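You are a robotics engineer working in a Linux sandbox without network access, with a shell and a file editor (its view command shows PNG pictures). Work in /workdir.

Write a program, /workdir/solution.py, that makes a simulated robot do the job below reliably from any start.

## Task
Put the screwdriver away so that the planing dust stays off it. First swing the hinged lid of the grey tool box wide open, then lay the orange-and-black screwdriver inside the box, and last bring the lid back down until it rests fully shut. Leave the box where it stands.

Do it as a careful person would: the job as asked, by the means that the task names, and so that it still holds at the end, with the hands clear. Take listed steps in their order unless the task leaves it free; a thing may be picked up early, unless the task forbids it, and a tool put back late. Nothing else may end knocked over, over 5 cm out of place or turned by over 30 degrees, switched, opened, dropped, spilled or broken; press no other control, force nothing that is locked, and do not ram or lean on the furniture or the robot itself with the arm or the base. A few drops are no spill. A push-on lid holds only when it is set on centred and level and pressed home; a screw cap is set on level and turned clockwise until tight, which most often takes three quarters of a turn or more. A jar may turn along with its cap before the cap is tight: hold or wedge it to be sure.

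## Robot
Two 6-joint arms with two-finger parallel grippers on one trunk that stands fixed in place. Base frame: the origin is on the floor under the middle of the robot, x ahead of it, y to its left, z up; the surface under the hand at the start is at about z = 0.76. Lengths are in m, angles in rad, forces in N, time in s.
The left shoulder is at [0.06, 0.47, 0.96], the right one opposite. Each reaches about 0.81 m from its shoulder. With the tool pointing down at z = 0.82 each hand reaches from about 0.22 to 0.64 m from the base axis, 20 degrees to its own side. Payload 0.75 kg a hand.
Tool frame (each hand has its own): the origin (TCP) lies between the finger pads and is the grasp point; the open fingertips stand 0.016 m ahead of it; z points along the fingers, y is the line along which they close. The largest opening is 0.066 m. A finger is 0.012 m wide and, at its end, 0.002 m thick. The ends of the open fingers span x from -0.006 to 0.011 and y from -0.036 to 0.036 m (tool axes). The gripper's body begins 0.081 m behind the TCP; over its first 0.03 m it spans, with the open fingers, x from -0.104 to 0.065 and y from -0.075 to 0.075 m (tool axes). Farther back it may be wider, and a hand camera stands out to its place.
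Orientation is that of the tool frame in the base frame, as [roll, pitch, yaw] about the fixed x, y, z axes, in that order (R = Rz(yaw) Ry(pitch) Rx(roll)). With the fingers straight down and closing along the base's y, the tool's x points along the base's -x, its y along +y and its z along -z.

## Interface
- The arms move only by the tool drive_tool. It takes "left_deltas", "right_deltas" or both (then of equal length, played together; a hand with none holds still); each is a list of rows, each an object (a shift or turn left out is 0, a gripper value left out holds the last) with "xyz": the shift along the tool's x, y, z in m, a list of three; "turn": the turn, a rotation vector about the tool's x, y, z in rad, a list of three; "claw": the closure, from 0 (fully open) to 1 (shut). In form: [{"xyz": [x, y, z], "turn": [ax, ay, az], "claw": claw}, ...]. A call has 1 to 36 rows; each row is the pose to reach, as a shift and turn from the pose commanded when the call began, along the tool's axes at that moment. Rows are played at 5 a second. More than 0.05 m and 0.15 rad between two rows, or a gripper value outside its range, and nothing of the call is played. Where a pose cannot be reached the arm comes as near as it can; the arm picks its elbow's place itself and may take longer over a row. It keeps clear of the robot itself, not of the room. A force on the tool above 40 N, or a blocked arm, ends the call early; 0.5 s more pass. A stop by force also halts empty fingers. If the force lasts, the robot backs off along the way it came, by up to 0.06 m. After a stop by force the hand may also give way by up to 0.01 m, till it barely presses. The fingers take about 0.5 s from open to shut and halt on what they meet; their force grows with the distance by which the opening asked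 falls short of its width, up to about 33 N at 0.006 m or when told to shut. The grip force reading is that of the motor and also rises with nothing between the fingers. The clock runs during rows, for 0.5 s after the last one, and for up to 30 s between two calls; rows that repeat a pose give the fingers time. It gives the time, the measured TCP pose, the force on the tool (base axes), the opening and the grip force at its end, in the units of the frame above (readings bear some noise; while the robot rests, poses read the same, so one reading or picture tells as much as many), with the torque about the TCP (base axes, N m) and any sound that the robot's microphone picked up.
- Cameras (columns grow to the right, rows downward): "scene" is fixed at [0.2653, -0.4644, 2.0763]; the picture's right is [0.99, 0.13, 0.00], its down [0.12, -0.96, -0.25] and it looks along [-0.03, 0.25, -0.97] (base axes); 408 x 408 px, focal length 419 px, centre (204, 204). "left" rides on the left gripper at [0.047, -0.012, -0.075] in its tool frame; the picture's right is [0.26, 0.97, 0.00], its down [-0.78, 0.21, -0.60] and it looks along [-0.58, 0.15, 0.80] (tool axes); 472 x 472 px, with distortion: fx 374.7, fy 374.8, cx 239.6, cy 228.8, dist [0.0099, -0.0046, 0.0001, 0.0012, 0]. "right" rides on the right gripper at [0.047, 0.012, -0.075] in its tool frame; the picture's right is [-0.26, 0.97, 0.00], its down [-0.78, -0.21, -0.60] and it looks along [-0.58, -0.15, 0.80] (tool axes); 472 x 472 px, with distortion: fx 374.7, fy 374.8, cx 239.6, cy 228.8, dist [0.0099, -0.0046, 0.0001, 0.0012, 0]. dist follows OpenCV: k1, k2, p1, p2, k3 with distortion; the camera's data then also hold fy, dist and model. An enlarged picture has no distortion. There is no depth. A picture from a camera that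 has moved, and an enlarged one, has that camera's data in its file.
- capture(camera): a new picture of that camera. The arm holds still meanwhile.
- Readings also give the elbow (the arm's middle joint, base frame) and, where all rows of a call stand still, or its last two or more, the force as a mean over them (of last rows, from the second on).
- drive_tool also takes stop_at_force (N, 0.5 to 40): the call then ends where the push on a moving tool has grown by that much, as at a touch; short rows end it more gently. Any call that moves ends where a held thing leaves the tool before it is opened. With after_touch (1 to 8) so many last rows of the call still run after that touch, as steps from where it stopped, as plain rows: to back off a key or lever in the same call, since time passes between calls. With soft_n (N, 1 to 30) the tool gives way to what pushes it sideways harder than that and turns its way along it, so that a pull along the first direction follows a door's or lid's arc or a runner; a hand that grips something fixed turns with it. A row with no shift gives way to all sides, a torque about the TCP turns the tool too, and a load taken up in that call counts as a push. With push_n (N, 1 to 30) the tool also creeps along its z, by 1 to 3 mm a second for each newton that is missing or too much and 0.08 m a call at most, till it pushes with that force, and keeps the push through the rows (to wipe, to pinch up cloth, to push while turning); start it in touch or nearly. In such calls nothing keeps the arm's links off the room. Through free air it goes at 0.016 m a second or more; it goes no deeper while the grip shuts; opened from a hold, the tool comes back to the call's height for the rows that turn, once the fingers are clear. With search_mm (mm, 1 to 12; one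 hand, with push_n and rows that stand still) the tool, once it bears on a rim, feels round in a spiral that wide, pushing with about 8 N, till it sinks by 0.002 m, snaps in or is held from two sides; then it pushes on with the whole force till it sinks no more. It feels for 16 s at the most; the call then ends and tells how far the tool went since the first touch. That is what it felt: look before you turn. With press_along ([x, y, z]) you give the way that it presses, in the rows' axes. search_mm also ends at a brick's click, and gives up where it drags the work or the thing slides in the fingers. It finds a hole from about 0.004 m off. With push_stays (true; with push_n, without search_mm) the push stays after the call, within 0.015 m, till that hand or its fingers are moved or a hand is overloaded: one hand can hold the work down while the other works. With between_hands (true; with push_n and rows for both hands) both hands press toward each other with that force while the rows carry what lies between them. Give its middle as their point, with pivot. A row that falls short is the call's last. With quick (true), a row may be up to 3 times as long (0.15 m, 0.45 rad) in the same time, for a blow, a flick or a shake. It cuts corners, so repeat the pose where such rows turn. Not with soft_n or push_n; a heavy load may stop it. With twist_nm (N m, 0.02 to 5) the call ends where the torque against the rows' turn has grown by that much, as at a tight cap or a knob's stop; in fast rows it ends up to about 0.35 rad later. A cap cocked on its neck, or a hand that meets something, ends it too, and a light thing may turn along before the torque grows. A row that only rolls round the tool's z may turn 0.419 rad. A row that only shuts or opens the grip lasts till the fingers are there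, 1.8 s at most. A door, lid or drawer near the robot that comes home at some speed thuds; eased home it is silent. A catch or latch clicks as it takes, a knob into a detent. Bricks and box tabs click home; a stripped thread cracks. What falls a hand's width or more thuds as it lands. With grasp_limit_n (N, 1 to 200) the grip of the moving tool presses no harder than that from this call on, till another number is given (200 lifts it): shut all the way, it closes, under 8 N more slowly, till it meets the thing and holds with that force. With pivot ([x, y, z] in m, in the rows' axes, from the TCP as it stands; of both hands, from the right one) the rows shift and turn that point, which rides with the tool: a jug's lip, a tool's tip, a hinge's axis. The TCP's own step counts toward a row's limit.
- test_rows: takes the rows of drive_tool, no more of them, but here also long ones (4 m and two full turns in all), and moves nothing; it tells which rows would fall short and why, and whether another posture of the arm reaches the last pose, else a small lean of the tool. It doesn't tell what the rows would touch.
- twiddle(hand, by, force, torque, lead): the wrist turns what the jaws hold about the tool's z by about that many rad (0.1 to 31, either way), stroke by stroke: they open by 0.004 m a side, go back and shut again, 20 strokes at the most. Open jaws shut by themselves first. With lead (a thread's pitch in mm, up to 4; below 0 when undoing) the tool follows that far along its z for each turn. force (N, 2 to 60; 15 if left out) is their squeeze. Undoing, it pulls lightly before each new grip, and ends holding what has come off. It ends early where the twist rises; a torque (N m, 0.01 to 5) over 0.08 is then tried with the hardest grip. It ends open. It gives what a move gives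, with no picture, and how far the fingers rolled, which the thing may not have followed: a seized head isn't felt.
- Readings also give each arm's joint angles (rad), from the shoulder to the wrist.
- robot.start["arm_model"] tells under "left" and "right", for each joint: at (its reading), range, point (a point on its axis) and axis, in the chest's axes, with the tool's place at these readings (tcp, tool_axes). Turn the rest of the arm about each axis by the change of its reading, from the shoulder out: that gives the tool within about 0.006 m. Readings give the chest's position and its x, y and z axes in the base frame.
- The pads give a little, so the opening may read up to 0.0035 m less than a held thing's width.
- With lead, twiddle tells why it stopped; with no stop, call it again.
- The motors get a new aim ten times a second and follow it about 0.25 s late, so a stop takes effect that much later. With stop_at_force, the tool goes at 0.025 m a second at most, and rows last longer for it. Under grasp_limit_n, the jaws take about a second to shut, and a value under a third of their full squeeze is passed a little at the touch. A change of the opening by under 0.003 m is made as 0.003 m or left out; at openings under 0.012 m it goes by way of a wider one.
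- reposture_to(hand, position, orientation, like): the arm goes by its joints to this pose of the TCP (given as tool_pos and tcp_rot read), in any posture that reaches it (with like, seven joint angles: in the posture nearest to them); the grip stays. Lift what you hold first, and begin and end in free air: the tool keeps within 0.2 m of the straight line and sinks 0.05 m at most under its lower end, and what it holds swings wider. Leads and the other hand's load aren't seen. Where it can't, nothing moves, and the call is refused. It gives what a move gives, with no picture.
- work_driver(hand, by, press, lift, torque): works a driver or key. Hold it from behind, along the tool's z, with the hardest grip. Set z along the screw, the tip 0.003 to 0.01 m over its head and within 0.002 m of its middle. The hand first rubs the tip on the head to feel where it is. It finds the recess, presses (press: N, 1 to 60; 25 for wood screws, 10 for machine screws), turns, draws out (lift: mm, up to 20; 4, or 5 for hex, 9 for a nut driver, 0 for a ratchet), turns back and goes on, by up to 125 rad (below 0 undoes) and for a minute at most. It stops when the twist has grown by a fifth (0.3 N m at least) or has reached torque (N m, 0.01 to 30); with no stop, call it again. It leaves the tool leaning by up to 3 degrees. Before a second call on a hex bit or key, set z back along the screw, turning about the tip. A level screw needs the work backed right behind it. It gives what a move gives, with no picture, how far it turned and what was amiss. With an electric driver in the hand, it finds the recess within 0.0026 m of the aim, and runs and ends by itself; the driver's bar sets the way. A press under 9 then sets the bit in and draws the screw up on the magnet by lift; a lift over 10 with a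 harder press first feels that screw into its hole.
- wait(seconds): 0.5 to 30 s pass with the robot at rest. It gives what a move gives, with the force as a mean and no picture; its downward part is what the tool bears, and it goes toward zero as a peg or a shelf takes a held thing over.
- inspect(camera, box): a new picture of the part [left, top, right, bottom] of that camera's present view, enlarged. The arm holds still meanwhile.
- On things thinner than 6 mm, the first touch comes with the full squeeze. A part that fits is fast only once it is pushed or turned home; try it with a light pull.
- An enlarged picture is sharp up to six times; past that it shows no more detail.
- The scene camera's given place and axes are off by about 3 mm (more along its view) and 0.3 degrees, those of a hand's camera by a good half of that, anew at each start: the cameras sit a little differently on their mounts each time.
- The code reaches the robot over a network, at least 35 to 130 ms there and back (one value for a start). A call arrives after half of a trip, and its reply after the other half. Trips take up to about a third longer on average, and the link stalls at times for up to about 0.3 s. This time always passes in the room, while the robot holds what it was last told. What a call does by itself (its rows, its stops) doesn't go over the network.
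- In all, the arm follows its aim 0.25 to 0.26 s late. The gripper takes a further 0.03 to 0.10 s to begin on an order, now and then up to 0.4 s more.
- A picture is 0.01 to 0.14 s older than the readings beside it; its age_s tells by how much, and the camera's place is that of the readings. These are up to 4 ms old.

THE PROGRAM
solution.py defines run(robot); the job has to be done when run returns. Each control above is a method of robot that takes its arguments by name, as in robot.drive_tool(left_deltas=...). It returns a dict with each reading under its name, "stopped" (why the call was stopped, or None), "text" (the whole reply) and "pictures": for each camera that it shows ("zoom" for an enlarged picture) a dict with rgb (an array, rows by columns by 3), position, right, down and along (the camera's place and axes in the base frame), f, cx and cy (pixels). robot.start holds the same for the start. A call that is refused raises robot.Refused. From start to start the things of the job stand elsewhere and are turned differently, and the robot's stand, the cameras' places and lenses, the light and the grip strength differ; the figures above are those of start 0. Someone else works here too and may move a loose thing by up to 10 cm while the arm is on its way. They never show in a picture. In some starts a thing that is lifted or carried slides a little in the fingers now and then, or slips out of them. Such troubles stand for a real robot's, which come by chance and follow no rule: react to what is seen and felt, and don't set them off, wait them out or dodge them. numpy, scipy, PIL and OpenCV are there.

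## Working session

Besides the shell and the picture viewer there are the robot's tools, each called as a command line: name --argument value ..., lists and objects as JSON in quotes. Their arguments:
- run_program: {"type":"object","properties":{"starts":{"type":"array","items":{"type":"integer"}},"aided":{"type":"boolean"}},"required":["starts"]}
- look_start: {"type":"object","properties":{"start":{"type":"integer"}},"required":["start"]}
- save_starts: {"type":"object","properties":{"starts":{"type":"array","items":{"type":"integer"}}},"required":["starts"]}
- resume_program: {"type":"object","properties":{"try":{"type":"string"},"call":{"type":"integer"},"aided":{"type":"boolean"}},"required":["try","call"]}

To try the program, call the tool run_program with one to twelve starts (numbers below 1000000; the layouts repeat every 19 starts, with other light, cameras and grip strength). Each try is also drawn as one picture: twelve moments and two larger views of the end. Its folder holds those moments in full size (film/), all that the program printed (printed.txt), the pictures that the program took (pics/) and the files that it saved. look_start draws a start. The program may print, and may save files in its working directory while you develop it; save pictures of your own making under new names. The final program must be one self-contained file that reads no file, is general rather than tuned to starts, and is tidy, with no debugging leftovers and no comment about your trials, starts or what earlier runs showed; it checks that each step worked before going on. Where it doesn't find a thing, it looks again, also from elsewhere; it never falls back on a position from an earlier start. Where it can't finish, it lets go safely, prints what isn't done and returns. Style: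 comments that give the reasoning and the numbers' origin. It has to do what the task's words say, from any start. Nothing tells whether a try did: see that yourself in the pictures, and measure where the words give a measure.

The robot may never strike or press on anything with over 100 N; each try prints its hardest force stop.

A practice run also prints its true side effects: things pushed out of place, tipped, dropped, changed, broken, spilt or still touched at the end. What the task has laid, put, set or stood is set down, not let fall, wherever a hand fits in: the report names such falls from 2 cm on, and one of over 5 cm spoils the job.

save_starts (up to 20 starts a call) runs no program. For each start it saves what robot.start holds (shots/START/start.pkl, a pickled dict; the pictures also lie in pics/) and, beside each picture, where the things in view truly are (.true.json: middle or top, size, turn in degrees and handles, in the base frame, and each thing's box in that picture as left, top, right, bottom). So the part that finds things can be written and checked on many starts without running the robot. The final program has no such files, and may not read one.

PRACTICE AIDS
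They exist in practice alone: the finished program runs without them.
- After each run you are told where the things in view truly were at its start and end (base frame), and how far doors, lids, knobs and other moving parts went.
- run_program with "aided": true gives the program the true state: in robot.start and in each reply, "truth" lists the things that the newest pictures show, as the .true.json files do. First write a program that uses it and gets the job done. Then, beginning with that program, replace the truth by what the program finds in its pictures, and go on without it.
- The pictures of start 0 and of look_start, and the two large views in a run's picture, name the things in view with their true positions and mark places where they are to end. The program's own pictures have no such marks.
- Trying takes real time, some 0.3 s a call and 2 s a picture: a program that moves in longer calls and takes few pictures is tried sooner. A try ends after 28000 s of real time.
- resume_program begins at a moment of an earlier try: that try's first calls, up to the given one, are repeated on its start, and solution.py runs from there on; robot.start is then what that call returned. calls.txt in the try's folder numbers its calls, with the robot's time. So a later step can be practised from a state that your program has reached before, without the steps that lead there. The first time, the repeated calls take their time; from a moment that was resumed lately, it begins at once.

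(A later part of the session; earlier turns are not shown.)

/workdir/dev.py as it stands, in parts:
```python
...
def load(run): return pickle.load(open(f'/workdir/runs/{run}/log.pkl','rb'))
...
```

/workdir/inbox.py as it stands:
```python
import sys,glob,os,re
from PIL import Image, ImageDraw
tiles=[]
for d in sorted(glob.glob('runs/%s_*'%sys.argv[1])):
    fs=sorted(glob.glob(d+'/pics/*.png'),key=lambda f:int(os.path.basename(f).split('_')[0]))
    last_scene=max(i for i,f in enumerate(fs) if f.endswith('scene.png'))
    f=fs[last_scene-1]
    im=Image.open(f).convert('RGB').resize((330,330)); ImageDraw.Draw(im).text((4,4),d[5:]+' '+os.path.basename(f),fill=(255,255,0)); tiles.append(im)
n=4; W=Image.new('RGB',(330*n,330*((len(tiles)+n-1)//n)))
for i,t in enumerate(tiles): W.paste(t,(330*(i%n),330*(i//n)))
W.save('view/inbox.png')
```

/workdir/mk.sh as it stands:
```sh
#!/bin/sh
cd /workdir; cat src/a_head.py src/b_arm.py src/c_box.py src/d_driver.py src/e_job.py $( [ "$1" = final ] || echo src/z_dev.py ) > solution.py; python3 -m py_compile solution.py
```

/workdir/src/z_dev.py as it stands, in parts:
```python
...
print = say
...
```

run_program --starts '[203,214,209,210,202]' --aided true

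```text
start 203: the program ran to its end; ended at 336 s after 244 calls; force stops 0; side effects: none; picture: runs/071_start203/film.png
truly, at the start (base frame, m): tool box lid middle [0.372, 0.025, 0.927], turned to -0.0 degrees (shut 0.0, open 105.0); cross screwdriver middle [0.307, -0.29, 0.775], turned 64.0 degrees; tool box middle [0.373, 0.025, 0.821], turned -90.0 degrees
truly, at the end (base frame, m): tool box lid middle [0.371, 0.026, 0.927], turned to -0.0 degrees (shut 0.0, open 105.0); cross screwdriver middle [0.37, -0.005, 0.779], turned 88.0 degrees; tool box middle [0.372, 0.026, 0.821], turned -90.0 degrees
truly, parts that move: tool box lid turns from 0 (shut) to 105 (open) degrees: -0 at the start, -0 to 105 on the way, -0 at the end
The screwdriver lies in the tool box and the lid is shut.

start 214: the program ran to its end; ended at 349 s after 243 calls; force stops 0; side effects: none; picture: runs/071_start214/film.png
truly, at the start (base frame, m): tool box lid middle [0.369, 0.016, 0.927], turned to -0.0 degrees (shut 0.0, open 105.0); cross screwdriver middle [0.372, -0.476, 0.775], turned 117.0 degrees; tool box middle [0.37, 0.016, 0.821], turned -91.0 degrees
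truly, at the end (base frame, m): tool box lid middle [0.371, 0.02, 0.927], turned to -0.0 degrees (shut 0.0, open 105.0); cross screwdriver middle [0.377, -0.015, 0.779], turned 88.0 degrees; tool box middle [0.372, 0.02, 0.822], turned -91.0 degrees
truly, parts that move: tool box lid turns from 0 (shut) to 105 (open) degrees: -0 at the start, -0 to 105 on the way, -0 at the end
The screwdriver lies in the tool box and the lid is shut.

start 209: the program ran to its end; ended at 359 s after 242 calls; force stops 0; side effects: none; picture: runs/071_start209/film.png
truly, at the start (base frame, m): tool box lid middle [0.334, 0.026, 0.927], turned to -0.0 degrees (shut 0.0, open 105.0); cross screwdriver middle [0.409, -0.5, 0.775], turned -123.0 degrees; tool box middle [0.335, 0.026, 0.821], turned -100.0 degrees
truly, at the end (base frame, m): tool box lid middle [0.33, 0.03, 0.927], turned to -0.0 degrees (shut 0.0, open 105.0); cross screwdriver middle [0.331, -0.011, 0.779], turned 83.0 degrees; tool box middle [0.331, 0.029, 0.822], turned -98.0 degrees
truly, parts that move: tool box lid turns from 0 (shut) to 105 (open) degrees: -0 at the start, -0 to 105 on the way, -0 at the end
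The screwdriver lies in the tool box and the lid is shut.

start 210: the program ran to its end; ended at 346 s after 237 calls; force stops 0; side effects: none; picture: runs/071_start210/film.png
truly, at the start (base frame, m): tool box lid middle [0.332, 0.064, 0.927], turned to -0.0 degrees (shut 0.0, open 105.0); cross screwdriver middle [0.373, -0.444, 0.775], turned -98.0 degrees; tool box middle [0.333, 0.064, 0.821], turned -81.0 degrees
truly, at the end (base frame, m): tool box lid middle [0.328, 0.067, 0.927], turned to -0.0 degrees (shut 0.0, open 105.0); cross screwdriver middle [0.325, 0.033, 0.779], turned 106.0 degrees; tool box middle [0.329, 0.067, 0.822], turned -80.0 degrees
truly, parts that move: tool box lid turns from 0 (shut) to 105 (open) degrees: -0 at the start, -0 to 105 on the way, -0 at the end
The screwdriver lies in the tool box and the lid is shut.

start 202: the program ran to its end; ended at 340 s after 241 calls; force stops 0; side effects: none; picture: runs/071_start202/film.png
truly, at the start (base frame, m): tool box lid middle [0.304, 0.051, 0.927], turned to -0.0 degrees (shut 0.0, open 105.0); cross screwdriver middle [0.287, -0.301, 0.775], turned -33.0 degrees; tool box middle [0.305, 0.051, 0.821], turned -91.0 degrees
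truly, at the end (base frame, m): tool box lid middle [0.301, 0.055, 0.927], turned to -0.0 degrees (shut 0.0, open 105.0); cross screwdriver middle [0.308, 0.019, 0.779], turned 91.0 degrees; tool box middle [0.302, 0.055, 0.822], turned -89.0 degrees
truly, parts that move: tool box lid turns from 0 (shut) to 105 (open) degrees: -0 at the start, -0 to 105 on the way, -0 at the end
The screwdriver lies in the tool box and the lid is shut.
```

```bash
cd /workdir && ./mk.sh final && cmp solution.py sol_069.py && cmp solution.py runs/070_start214/solution.py && echo "final restored"
python3 - <<'E'
import pickle
def orig(d):
    out=[];t0=0
    for l in open(d+'/calls.txt'):
        p=l.split()
        if len(p)>=4 and p[0].isdigit():
            out.append((int(p[0]),p[3],float(p[1])-t0)); t0=float(p[1])
    return out
def segs(rows):
    out=[];cur=[]
    for r in rows:
        if r[1]=='drive_tool': cur.append('%.1f'%r[2])
        else:
            if len(cur)>=4: out.append((r[0]-len(cur),cur))
            cur=[]
    return out
for a,b in (('runs/069_start203','runs/071_start203'),('runs/070_start214','runs/071_start214')):
    print(a)
    for n,c in segs(orig(a)): print('  ',n,' '.join(c))
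    L=pickle.load(open(b+'/log.pkl','rb'))
    print(b)
    for n,c in segs(orig(b)): print('  ',n,' '.join(x+':'+L[n+i][3]['where'][0][:5] for i,x in enumerate(c)))
E
```

```text
final restored
runs/069_start203
   24 1.2 1.1 1.2 1.1 1.2
   59 2.7 1.8 2.1 1.4 1.3 1.1 1.3 1.0 1.9
   72 3.7 1.3 0.9 1.4 1.3 1.2 1.1 1.2 1.3 1.1 1.4 1.3 1.2 1.3 2.8
   107 0.8 1.3 2.0 1.4 0.9 0.9 1.4 1.7 1.7
   139 1.2 0.7 1.0 0.9 0.9 1.0 0.9 1.0 1.3 1.4 1.3 0.7 1.2 1.3 2.2 1.3 0.8 2.7 1.1 1.1 1.1 1.0 0.9 0.8 0.7 1.0 0.9 0.9 1.4 1.6 1.6 1.1 1.2 2.1 1.2
   186 4.3 1.3 2.1 1.3 1.6 1.7 1.3 1.4 1.5 1.4 1.3 1.4 1.3 1.2 1.1 2.1 1.2 1.5 1.4 1.3 2.4 1.3 1.5
   221 3.3 1.7 0.8 1.1 1.2 1.1 1.1 1.2 1.1 1.1 0.7 1.0 1.7
runs/071_start203
   26 1.2:step 1.1:step 1.1:step 1.3:step
   62 2.8:open_ 1.5:open_ 2.1:open_ 1.4:open_ 1.3:open_ 1.0:open_ 1.3:withd 1.0:withd 1.9:withd
   75 3.6:get_b 1.4:get_b 1.0:open_ 1.4:open_ 1.3:open_ 1.3:open_ 1.1:open_ 1.4:carry 1.2:carry 1.1:carry 1.4:carry 1.1:carry 1.2:carry 1.3:open_ 2.8:open_
   110 0.8:put_b 1.3:put_b 2.0:put_b 1.3:put_b 0.9:put_b 0.8:put_b 1.3:put_b 1.8:withd 1.9:withd
   142 1.3:take_ 0.7:take_ 0.9:touch 1.0:touch 1.0:touch 0.9:touch 1.0:touch 1.5:touch 1.3:touch 1.5:touch 1.3:touch 0.8:ease_ 1.1:move_ 1.2:carry 2.1:carry 1.4:carry 0.7:carry 2.8:carry 1.3:carry 0.7:carry
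   163 1.0:lower 0.9:touch 1.0:touch 1.1:touch 1.0:touch 1.0:touch 1.7:touch 1.2:touch 1.1:ease_ 2.0:move_ 2.1:let_g 1.4:look_
   187 4.1:get_b 1.4:get_b 1.9:shut_ 1.4:shut_ 0.7:shut_ 1.3:carry 1.8:carry 1.3:carry 1.4:carry 1.3:carry 1.4:carry 1.3:carry 1.3:shut_ 1.4:lower 1.1:lower 1.2:lower 2.1:lower 1.2:lower 1.3:lower 1.5:lower 1.4:lower 2.3:lower 1.4:withd 1.5:withd
   223 3.2:press 1.8:press 0.7:press 1.1:press 1.2:press 1.1:press 1.2:press 1.1:press 1.2:press 0.9:press 0.9:press 1.0:press 1.7:press
runs/070_start214
   28 1.2 1.2 1.2 1.2
   66 2.7 1.6 2.2 1.4 1.4 1.1 1.4 1.0 2.0
   79 3.7 1.4 1.0 1.4 1.4 1.2 1.2 1.2 1.4 1.4 1.4 1.7 1.2 1.4 2.8
   114 0.8 1.4 2.0 1.4 1.1 0.9 1.4 1.7 2.0
   146 1.3 0.8 1.4 1.0 1.0 1.0 1.0 1.0 1.4 1.6 1.7 1.3 1.2 1.2 2.2 3.0 0.8 2.8 1.4 1.0 1.2 1.0 1.0 1.0 1.0 1.0 1.8 1.6 1.0 1.3 1.1 2.2 1.4
   191 4.2 1.4 2.1 1.4 0.8 1.6 1.8 1.4 1.4 1.4 1.4 1.4 1.4 1.5 1.2 1.3 2.2 1.0 1.6 1.7 1.5 2.3 1.5 1.5
   227 3.4 1.8 1.2 1.2 1.2 1.2 1.2 1.2 1.1 1.0 1.2 2.0
runs/071_start214
   28 1.3:step 1.2:step 1.2:step 1.2:step 1.2:step
   63 2.6:open_ 1.8:open_ 2.2:open_ 1.4:open_ 1.4:open_ 1.2:open_ 1.4:withd 1.0:withd 2.0:withd
   76 3.7:get_b 1.4:get_b 0.8:get_b 1.0:open_ 1.2:open_ 1.6:open_ 1.2:open_ 1.2:open_ 1.2:carry 1.4:carry 1.2:carry 1.2:carry 1.4:carry 1.2:carry 1.4:open_ 2.9:open_
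   112 0.9:put_b 1.4:put_b 2.0:put_b 1.5:put_b 1.0:put_b 0.8:put_b 1.4:put_b 1.8:withd 2.0:withd
   144 1.3:take_ 0.8:take_ 1.4:touch 1.0:touch 1.0:touch 1.0:touch 1.0:touch 1.0:touch 1.4:touch 1.4:touch 1.4:touch 1.0:touch 1.0:ease_ 1.2:move_ 1.2:carry 2.2:carry 3.2:carry 0.8:carry 2.8:carry 1.5:carry 0.8:carry 1.2:lower 1.0:touch 1.2:touch 1.0:touch 1.2:touch 2.2:touch 1.8:touch 0.8:ease_ 1.2:move_ 2.2:let_g 1.2:look_
   188 4.1:get_b 1.4:get_b 2.0:shut_ 1.4:shut_ 1.6:carry 1.6:carry 1.4:carry 1.4:carry 1.4:carry 1.4:carry 1.4:carry 1.4:shut_ 1.4:lower 1.2:lower 1.2:lower 2.2:lower 1.0:lower 1.6:lower 1.4:lower 1.4:lower 2.4:lower 1.4:withd 1.6:withd
   223 3.5:press 1.9:press 0.8:press 1.2:press 1.1:press 1.2:press 1.3:press 1.2:press 1.0:press 0.8:press 1.3:press 1.8:press
```

```bash
cd /workdir && printf 'def run(robot):\n    print(robot.start.get("stopped"))\n' > solution.py
```

```text
(no output)
```

resume_program --try "070_start214" --call 226

```text
start 214: the program ran to its end; ended at 319 s after 0 calls; force stops 1, the hardest at 48 N; side effects: none; picture: runs/072_start214/film.png
truly, at the start (base frame, m): tool box lid middle [0.369, 0.016, 0.927], turned to -0.0 degrees (shut 0.0, open 105.0); cross screwdriver middle [0.372, -0.476, 0.775], turned 117.0 degrees; tool box middle [0.37, 0.016, 0.821], turned -91.0 degrees
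truly, at the end (base frame, m): tool box lid middle [0.372, 0.019, 0.931], turned to 2.4 degrees (shut 0.0, open 105.0); tool box middle [0.371, 0.019, 0.822], turned -91.0 degrees
truly, parts that move: tool box lid turns from 0 (shut) to 105 (open) degrees: -0 at the start, -0 to 105 on the way, 2.4 at the end
None
```

resume_program --try "069_start203" --call 220

```text
start 203: the program ran to its end; ended at 302 s after 0 calls; force stops 1, the hardest at 40 N; side effects: none; picture: runs/073_start203/film.png
truly, at the start (base frame, m): tool box lid middle [0.372, 0.025, 0.927], turned to -0.0 degrees (shut 0.0, open 105.0); cross screwdriver middle [0.307, -0.29, 0.775], turned 64.0 degrees; tool box middle [0.373, 0.025, 0.821], turned -90.0 degrees
truly, at the end (base frame, m): tool box lid middle [0.373, 0.026, 0.931], turned to 2.4 degrees (shut 0.0, open 105.0); tool box middle [0.372, 0.026, 0.822], turned -90.0 degrees
truly, parts that move: tool box lid turns from 0 (shut) to 105 (open) degrees: -0 at the start, -0 to 105 on the way, 2.4 at the end
None
```

```bash
cd /workdir && ./mk.sh final && cmp solution.py sol_069.py && echo "final restored"
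```

```text
final restored
```

```bash
cd /workdir && printf 'def run(robot):\n    print(robot.start.get("stopped"))\n' > solution.py
```

```text
(no output)
```

resume_program --try "070_start214" --call 145

```text
start 214: the program ran to its end; ended at 193 s after 0 calls; force stops 0; side effects: none; picture: runs/074_start214/film.png
truly, at the start (base frame, m): tool box lid middle [0.369, 0.016, 0.927], turned to -0.0 degrees (shut 0.0, open 105.0); cross screwdriver middle [0.372, -0.476, 0.775], turned 117.0 degrees; tool box middle [0.37, 0.016, 0.821], turned -91.0 degrees
truly, at the end (base frame, m): tool box lid middle [0.542, 0.012, 0.977], turned to 105.0 degrees (shut 0.0, open 105.0); cross screwdriver middle [0.372, -0.476, 0.775], turned 117.0 degrees; tool box middle [0.368, 0.016, 0.822], turned -91.0 degrees; taped cord splice middle [0.651, -0.498, 0.767], turned 138.0 degrees; planer cord middle [0.787, -0.627, 0.773]
truly, parts that move: tool box lid turns from 0 (shut) to 105 (open) degrees: -0 at the start, -0 to 105 on the way, 105 at the end
None
```

resume_program --try "070_start214" --call 158

```text
start 214: the program ran to its end; ended at 209 s after 0 calls; force stops 1, the hardest at 48 N; side effects: screwdriver is still touched; picture: runs/075_start214/film.png
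truly, at the start (base frame, m): tool box lid middle [0.369, 0.016, 0.927], turned to -0.0 degrees (shut 0.0, open 105.0); cross screwdriver middle [0.372, -0.476, 0.775], turned 117.0 degrees; tool box middle [0.37, 0.016, 0.821], turned -91.0 degrees
truly, at the end (base frame, m): tool box lid middle [0.542, 0.012, 0.977], turned to 105.0 degrees (shut 0.0, open 105.0); cross screwdriver middle [0.372, -0.476, 0.775], turned 116.0 degrees; tool box middle [0.368, 0.016, 0.822], turned -91.0 degrees; taped cord splice middle [0.651, -0.498, 0.767], turned 138.0 degrees; planer cord middle [0.787, -0.627, 0.773]
truly, parts that move: tool box lid turns from 0 (shut) to 105 (open) degrees: -0 at the start, -0 to 105 on the way, 105 at the end
None
```

resume_program --try "069_start203" --call 138

```text
start 203: the program ran to its end; ended at 183 s after 0 calls; force stops 0; side effects: none; picture: runs/076_start203/film.png
truly, at the start (base frame, m): tool box lid middle [0.372, 0.025, 0.927], turned to -0.0 degrees (shut 0.0, open 105.0); cross screwdriver middle [0.307, -0.29, 0.775], turned 64.0 degrees; tool box middle [0.373, 0.025, 0.821], turned -90.0 degrees
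truly, at the end (base frame, m): tool box lid middle [0.545, 0.021, 0.977], turned to 105.0 degrees (shut 0.0, open 105.0); cross screwdriver middle [0.307, -0.29, 0.775], turned 64.0 degrees; tool box middle [0.37, 0.024, 0.822], turned -91.0 degrees; taped cord splice middle [0.651, -0.398, 0.767], turned 138.0 degrees
truly, parts that move: tool box lid turns from 0 (shut) to 105 (open) degrees: -0 at the start, -0 to 105 on the way, 105 at the end
None
```

resume_program --try "069_start203" --call 151

```text
start 203: the program ran to its end; ended at 197 s after 0 calls; force stops 1, the hardest at 40 N; side effects: screwdriver is still touched; picture: runs/077_start203/film.png
truly, at the start (base frame, m): tool box lid middle [0.372, 0.025, 0.927], turned to -0.0 degrees (shut 0.0, open 105.0); cross screwdriver middle [0.307, -0.29, 0.775], turned 64.0 degrees; tool box middle [0.373, 0.025, 0.821], turned -90.0 degrees
truly, at the end (base frame, m): tool box lid middle [0.545, 0.021, 0.977], turned to 105.0 degrees (shut 0.0, open 105.0); cross screwdriver middle [0.306, -0.29, 0.775], turned 59.0 degrees; tool box middle [0.37, 0.024, 0.822], turned -91.0 degrees; taped cord splice middle [0.651, -0.398, 0.767], turned 138.0 degrees
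truly, parts that move: tool box lid turns from 0 (shut) to 105 (open) degrees: -0 at the start, -0 to 105 on the way, 105 at the end
None
```

```bash
cd /workdir && ./mk.sh final && cmp solution.py sol_069.py && echo "final restored"
```

```text
final restored
```

run_program --starts '[300,301,302,303,304,305,306,307,308,309]'

```text
start 300: the program ran to its end; ended at 353 s after 240 calls; force stops 0; side effects: none; picture: runs/078_start300/film.png
truly, at the start (base frame, m): tool box lid middle [0.322, 0.171, 0.927], turned to -0.0 degrees (shut 0.0, open 105.0); cross screwdriver middle [0.326, -0.216, 0.775], turned -1.0 degrees; tool box middle [0.323, 0.171, 0.821], turned -86.0 degrees
truly, at the end (base frame, m): tool box lid middle [0.325, 0.176, 0.927], turned to -0.0 degrees (shut 0.0, open 105.0); cross screwdriver middle [0.33, 0.155, 0.779], turned 95.0 degrees; tool box middle [0.327, 0.176, 0.822], turned -83.0 degrees
truly, parts that move: tool box lid turns from 0 (shut) to 105 (open) degrees: -0 at the start, -0 to 105 on the way, -0 at the end
The screwdriver lies in the tool box and the lid is shut.

start 301: the program ran to its end; ended at 346 s after 234 calls; force stops 0; side effects: none; picture: runs/078_start301/film.png
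truly, at the start (base frame, m): tool box lid middle [0.372, 0.025, 0.927], turned to -0.0 degrees (shut 0.0, open 105.0); cross screwdriver middle [0.326, -0.273, 0.775], turned 152.0 degrees; tool box middle [0.373, 0.025, 0.821], turned -90.0 degrees
truly, at the end (base frame, m): tool box lid middle [0.37, 0.029, 0.927], turned to -0.0 degrees (shut 0.0, open 105.0); cross screwdriver middle [0.375, -0.001, 0.779], turned 88.0 degrees; tool box middle [0.371, 0.029, 0.822], turned -90.0 degrees
truly, parts that move: tool box lid turns from 0 (shut) to 105 (open) degrees: -0 at the start, -0 to 105 on the way, -0 at the end
The screwdriver lies in the tool box and the lid is shut.

start 302: the program ran to its end; ended at 348 s after 240 calls; force stops 0; side effects: none; picture: runs/078_start302/film.png
truly, at the start (base frame, m): tool box lid middle [0.424, -0.012, 0.927], turned to -0.0 degrees (shut 0.0, open 105.0); cross screwdriver middle [0.477, -0.363, 0.768], turned -157.0 degrees; tool box middle [0.425, -0.012, 0.821], turned -92.0 degrees
truly, at the end (base frame, m): tool box lid middle [0.423, -0.006, 0.927], turned to -0.0 degrees (shut 0.0, open 105.0); cross screwdriver middle [0.423, -0.039, 0.772], turned 87.0 degrees; tool box middle [0.424, -0.006, 0.822], turned -90.0 degrees
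truly, parts that move: tool box lid turns from 0 (shut) to 105 (open) degrees: -0 at the start, -0 to 105 on the way, -0 at the end
The screwdriver lies in the tool box and the lid is shut.

start 303: the program ran to its end; ended at 342 s after 219 calls; force stops 0; side effects: none; picture: runs/078_start303/film.png
truly, at the start (base frame, m): tool box lid middle [0.372, 0.025, 0.927], turned to -0.0 degrees (shut 0.0, open 105.0); cross screwdriver middle [0.339, -0.34, 0.775], turned -119.0 degrees; tool box middle [0.373, 0.025, 0.821], turned -90.0 degrees
truly, at the end (base frame, m): tool box lid middle [0.369, 0.028, 0.927], turned to -0.0 degrees (shut 0.0, open 105.0); cross screwdriver middle [0.367, -0.01, 0.779], turned 91.0 degrees; tool box middle [0.37, 0.028, 0.822], turned -90.0 degrees
truly, parts that move: tool box lid turns from 0 (shut) to 105 (open) degrees: -0 at the start, -0 to 105 on the way, -0 at the end
The screwdriver lies in the tool box and the lid is shut.

start 304: the program ran to its end; ended at 351 s after 240 calls; force stops 0; side effects: none; picture: runs/078_start304/film.png
truly, at the start (base frame, m): tool box lid middle [0.334, 0.026, 0.927], turned to -0.0 degrees (shut 0.0, open 105.0); cross screwdriver middle [0.409, -0.5, 0.775], turned -123.0 degrees; tool box middle [0.335, 0.026, 0.821], turned -100.0 degrees
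truly, at the end (base frame, m): tool box lid middle [0.333, 0.029, 0.927], turned to -0.0 degrees (shut 0.0, open 105.0); cross screwdriver middle [0.332, -0.015, 0.779], turned 79.0 degrees; tool box middle [0.334, 0.029, 0.822], turned -98.0 degrees
truly, parts that move: tool box lid turns from 0 (shut) to 105 (open) degrees: -0 at the start, -0 to 105 on the way, -0 at the end
The screwdriver lies in the tool box and the lid is shut.

start 305: the program ran to its end; ended at 351 s after 247 calls; force stops 0; side effects: none; picture: runs/078_start305/film.png
truly, at the start (base frame, m): tool box lid middle [0.332, 0.064, 0.927], turned to -0.0 degrees (shut 0.0, open 105.0); cross screwdriver middle [0.373, -0.444, 0.775], turned -98.0 degrees; tool box middle [0.333, 0.064, 0.821], turned -81.0 degrees
truly, at the end (base frame, m): tool box lid middle [0.33, 0.067, 0.927], turned to -0.0 degrees (shut 0.0, open 105.0); cross screwdriver middle [0.333, 0.034, 0.779], turned 104.0 degrees; tool box middle [0.331, 0.067, 0.822], turned -79.0 degrees
truly, parts that move: tool box lid turns from 0 (shut) to 105 (open) degrees: -0 at the start, -0 to 105 on the way, -0 at the end
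The screwdriver lies in the tool box and the lid is shut.

start 306: the program ran to its end; ended at 395 s after 276 calls; force stops 0; side effects: none; picture: runs/078_start306/film.png
truly, at the start (base frame, m): tool box lid middle [0.363, 0.057, 0.927], turned to -0.0 degrees (shut 0.0, open 105.0); cross screwdriver middle [0.422, -0.384, 0.775], turned -99.0 degrees; tool box middle [0.364, 0.057, 0.821], turned -86.0 degrees
truly, at the end (base frame, m): tool box lid middle [0.356, 0.059, 0.927], turned to -0.0 degrees (shut 0.0, open 105.0); cross screwdriver middle [0.349, 0.031, 0.779], turned 97.0 degrees; tool box middle [0.357, 0.059, 0.822], turned -86.0 degrees
truly, parts that move: tool box lid turns from 0 (shut) to 105 (open) degrees: -0 at the start, -0 to 105 on the way, -0 at the end
Trying to lay the screwdriver in the box: the handle slipped.
The screwdriver lies in the tool box and the lid is shut.

start 307: the program ran to its end; ended at 352 s after 247 calls; force stops 0; side effects: none; picture: runs/078_start307/film.png
truly, at the start (base frame, m): tool box lid middle [0.378, 0.034, 0.927], turned to -0.0 degrees (shut 0.0, open 105.0); cross screwdriver middle [0.335, -0.326, 0.775], turned -46.0 degrees; tool box middle [0.379, 0.034, 0.821], turned -88.0 degrees
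truly, at the end (base frame, m): tool box lid middle [0.377, 0.038, 0.927], turned to -0.0 degrees (shut 0.0, open 105.0); cross screwdriver middle [0.385, 0.003, 0.779], turned 93.0 degrees; tool box middle [0.378, 0.038, 0.822], turned -87.0 degrees
truly, parts that move: tool box lid turns from 0 (shut) to 105 (open) degrees: -0 at the start, -0 to 105 on the way, -0 at the end
The screwdriver lies in the tool box and the lid is shut.

start 308: the program ran to its end; ended at 351 s after 229 calls; force stops 0; side effects: none; picture: runs/078_start308/film.png
truly, at the start (base frame, m): tool box lid middle [0.354, 0.154, 0.927], turned to -0.0 degrees (shut 0.0, open 105.0); cross screwdriver middle [0.409, -0.226, 0.775], turned -93.0 degrees; tool box middle [0.355, 0.154, 0.821], turned -84.0 degrees
truly, at the end (base frame, m): tool box lid middle [0.354, 0.156, 0.927], turned to -0.0 degrees (shut 0.0, open 105.0); cross screwdriver middle [0.356, 0.128, 0.779], turned 98.0 degrees; tool box middle [0.355, 0.156, 0.822], turned -83.0 degrees
truly, parts that move: tool box lid turns from 0 (shut) to 105 (open) degrees: -0 at the start, -0 to 105 on the way, -0 at the end
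The screwdriver lies in the tool box and the lid is shut.

start 309: the program ran to its end; ended at 346 s after 242 calls; force stops 0; side effects: none; picture: runs/078_start309/film.png
truly, at the start (base frame, m): tool box lid middle [0.369, 0.016, 0.927], turned to -0.0 degrees (shut 0.0, open 105.0); cross screwdriver middle [0.372, -0.476, 0.775], turned 117.0 degrees; tool box middle [0.37, 0.016, 0.821], turned -91.0 degrees
truly, at the end (base frame, m): tool box lid middle [0.372, 0.021, 0.927], turned to -0.0 degrees (shut 0.0, open 105.0); cross screwdriver middle [0.377, -0.011, 0.779], turned 90.0 degrees; tool box middle [0.373, 0.021, 0.822], turned -90.0 degrees
truly, parts that move: tool box lid turns from 0 (shut) to 105 (open) degrees: -0 at the start, -0 to 105 on the way, -0 at the end
The screwdriver lies in the tool box and the lid is shut.
```

```bash
cd /workdir && python3 inbox.py 078; cmp solution.py runs/078_start309/solution.py && cmp solution.py sol_069.py && echo "solution.py = the version tried"; grep -c slipped runs/0{69,70,78}_*/printed.txt | grep -v ':0'
```

```text
solution.py = the version tried
runs/069_start202/printed.txt:1
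runs/069_start209/printed.txt:2
runs/070_start210/printed.txt:1
runs/078_start306/printed.txt:1
```

View /workdir/view/inbox.png

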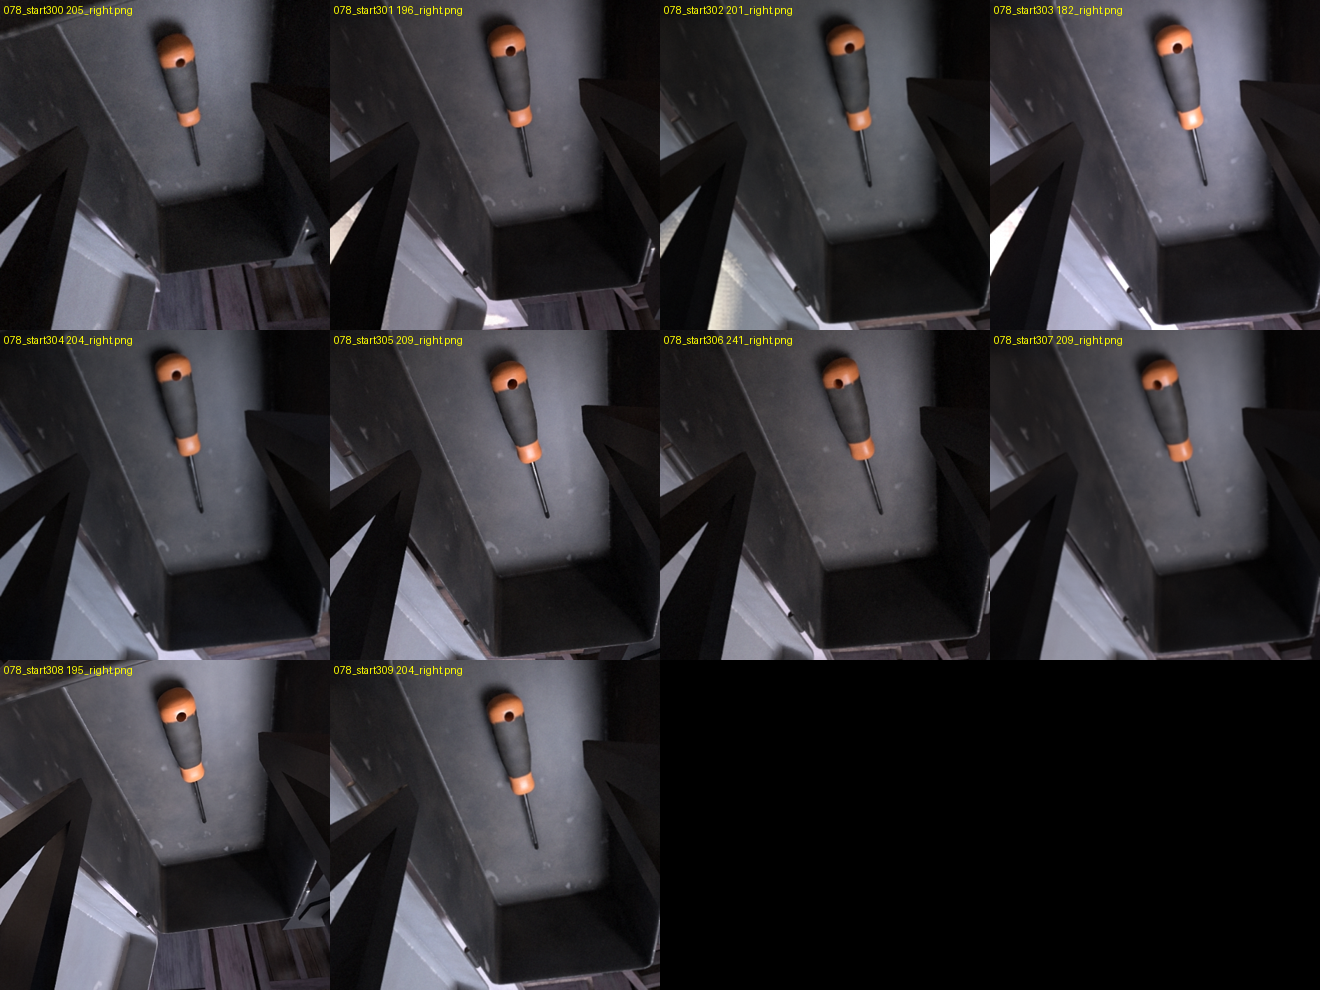

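View /workdir/runs/078_start306/film.png

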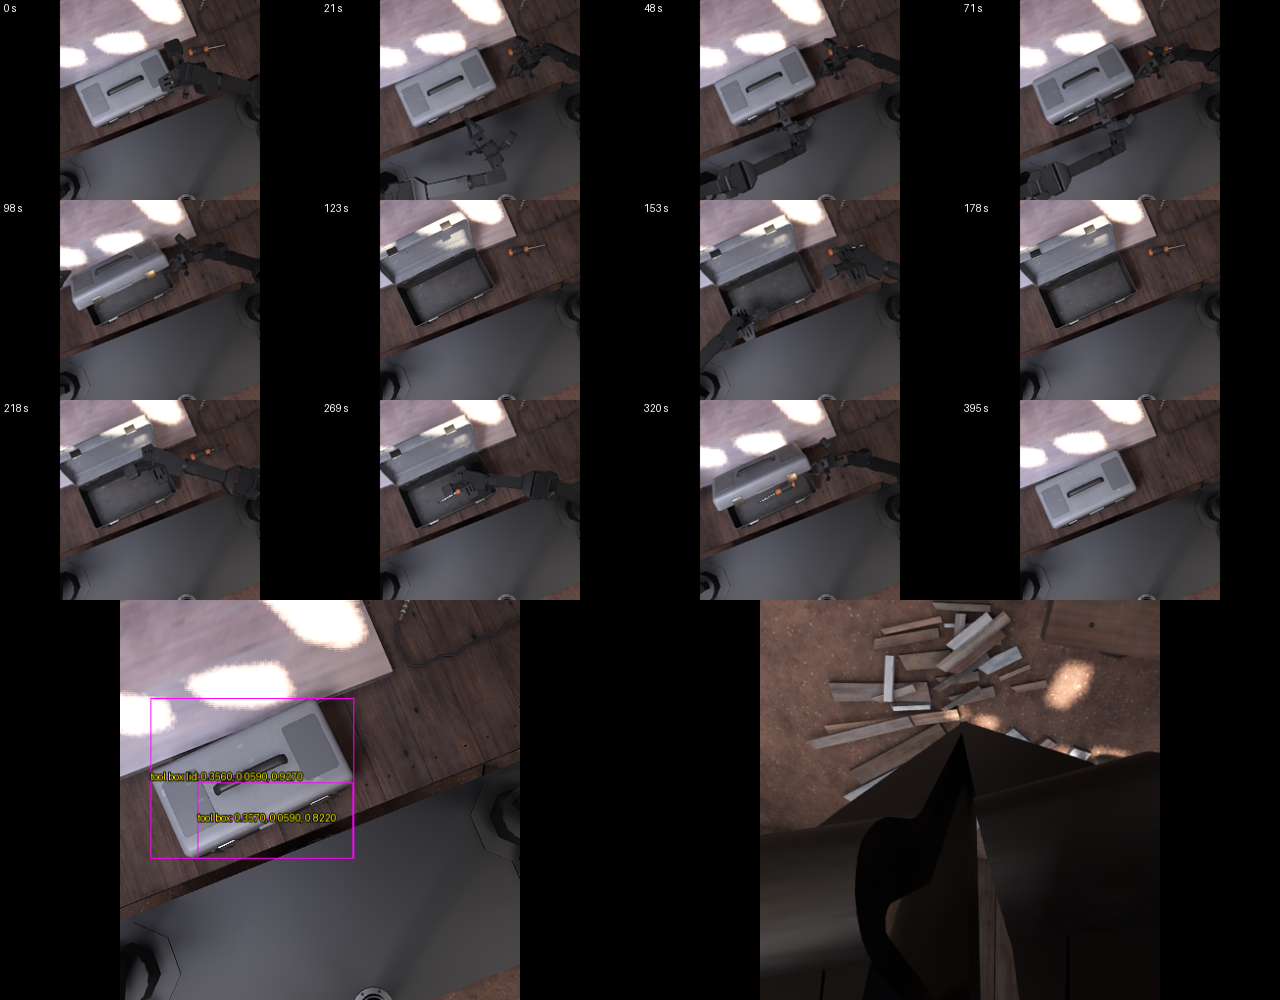

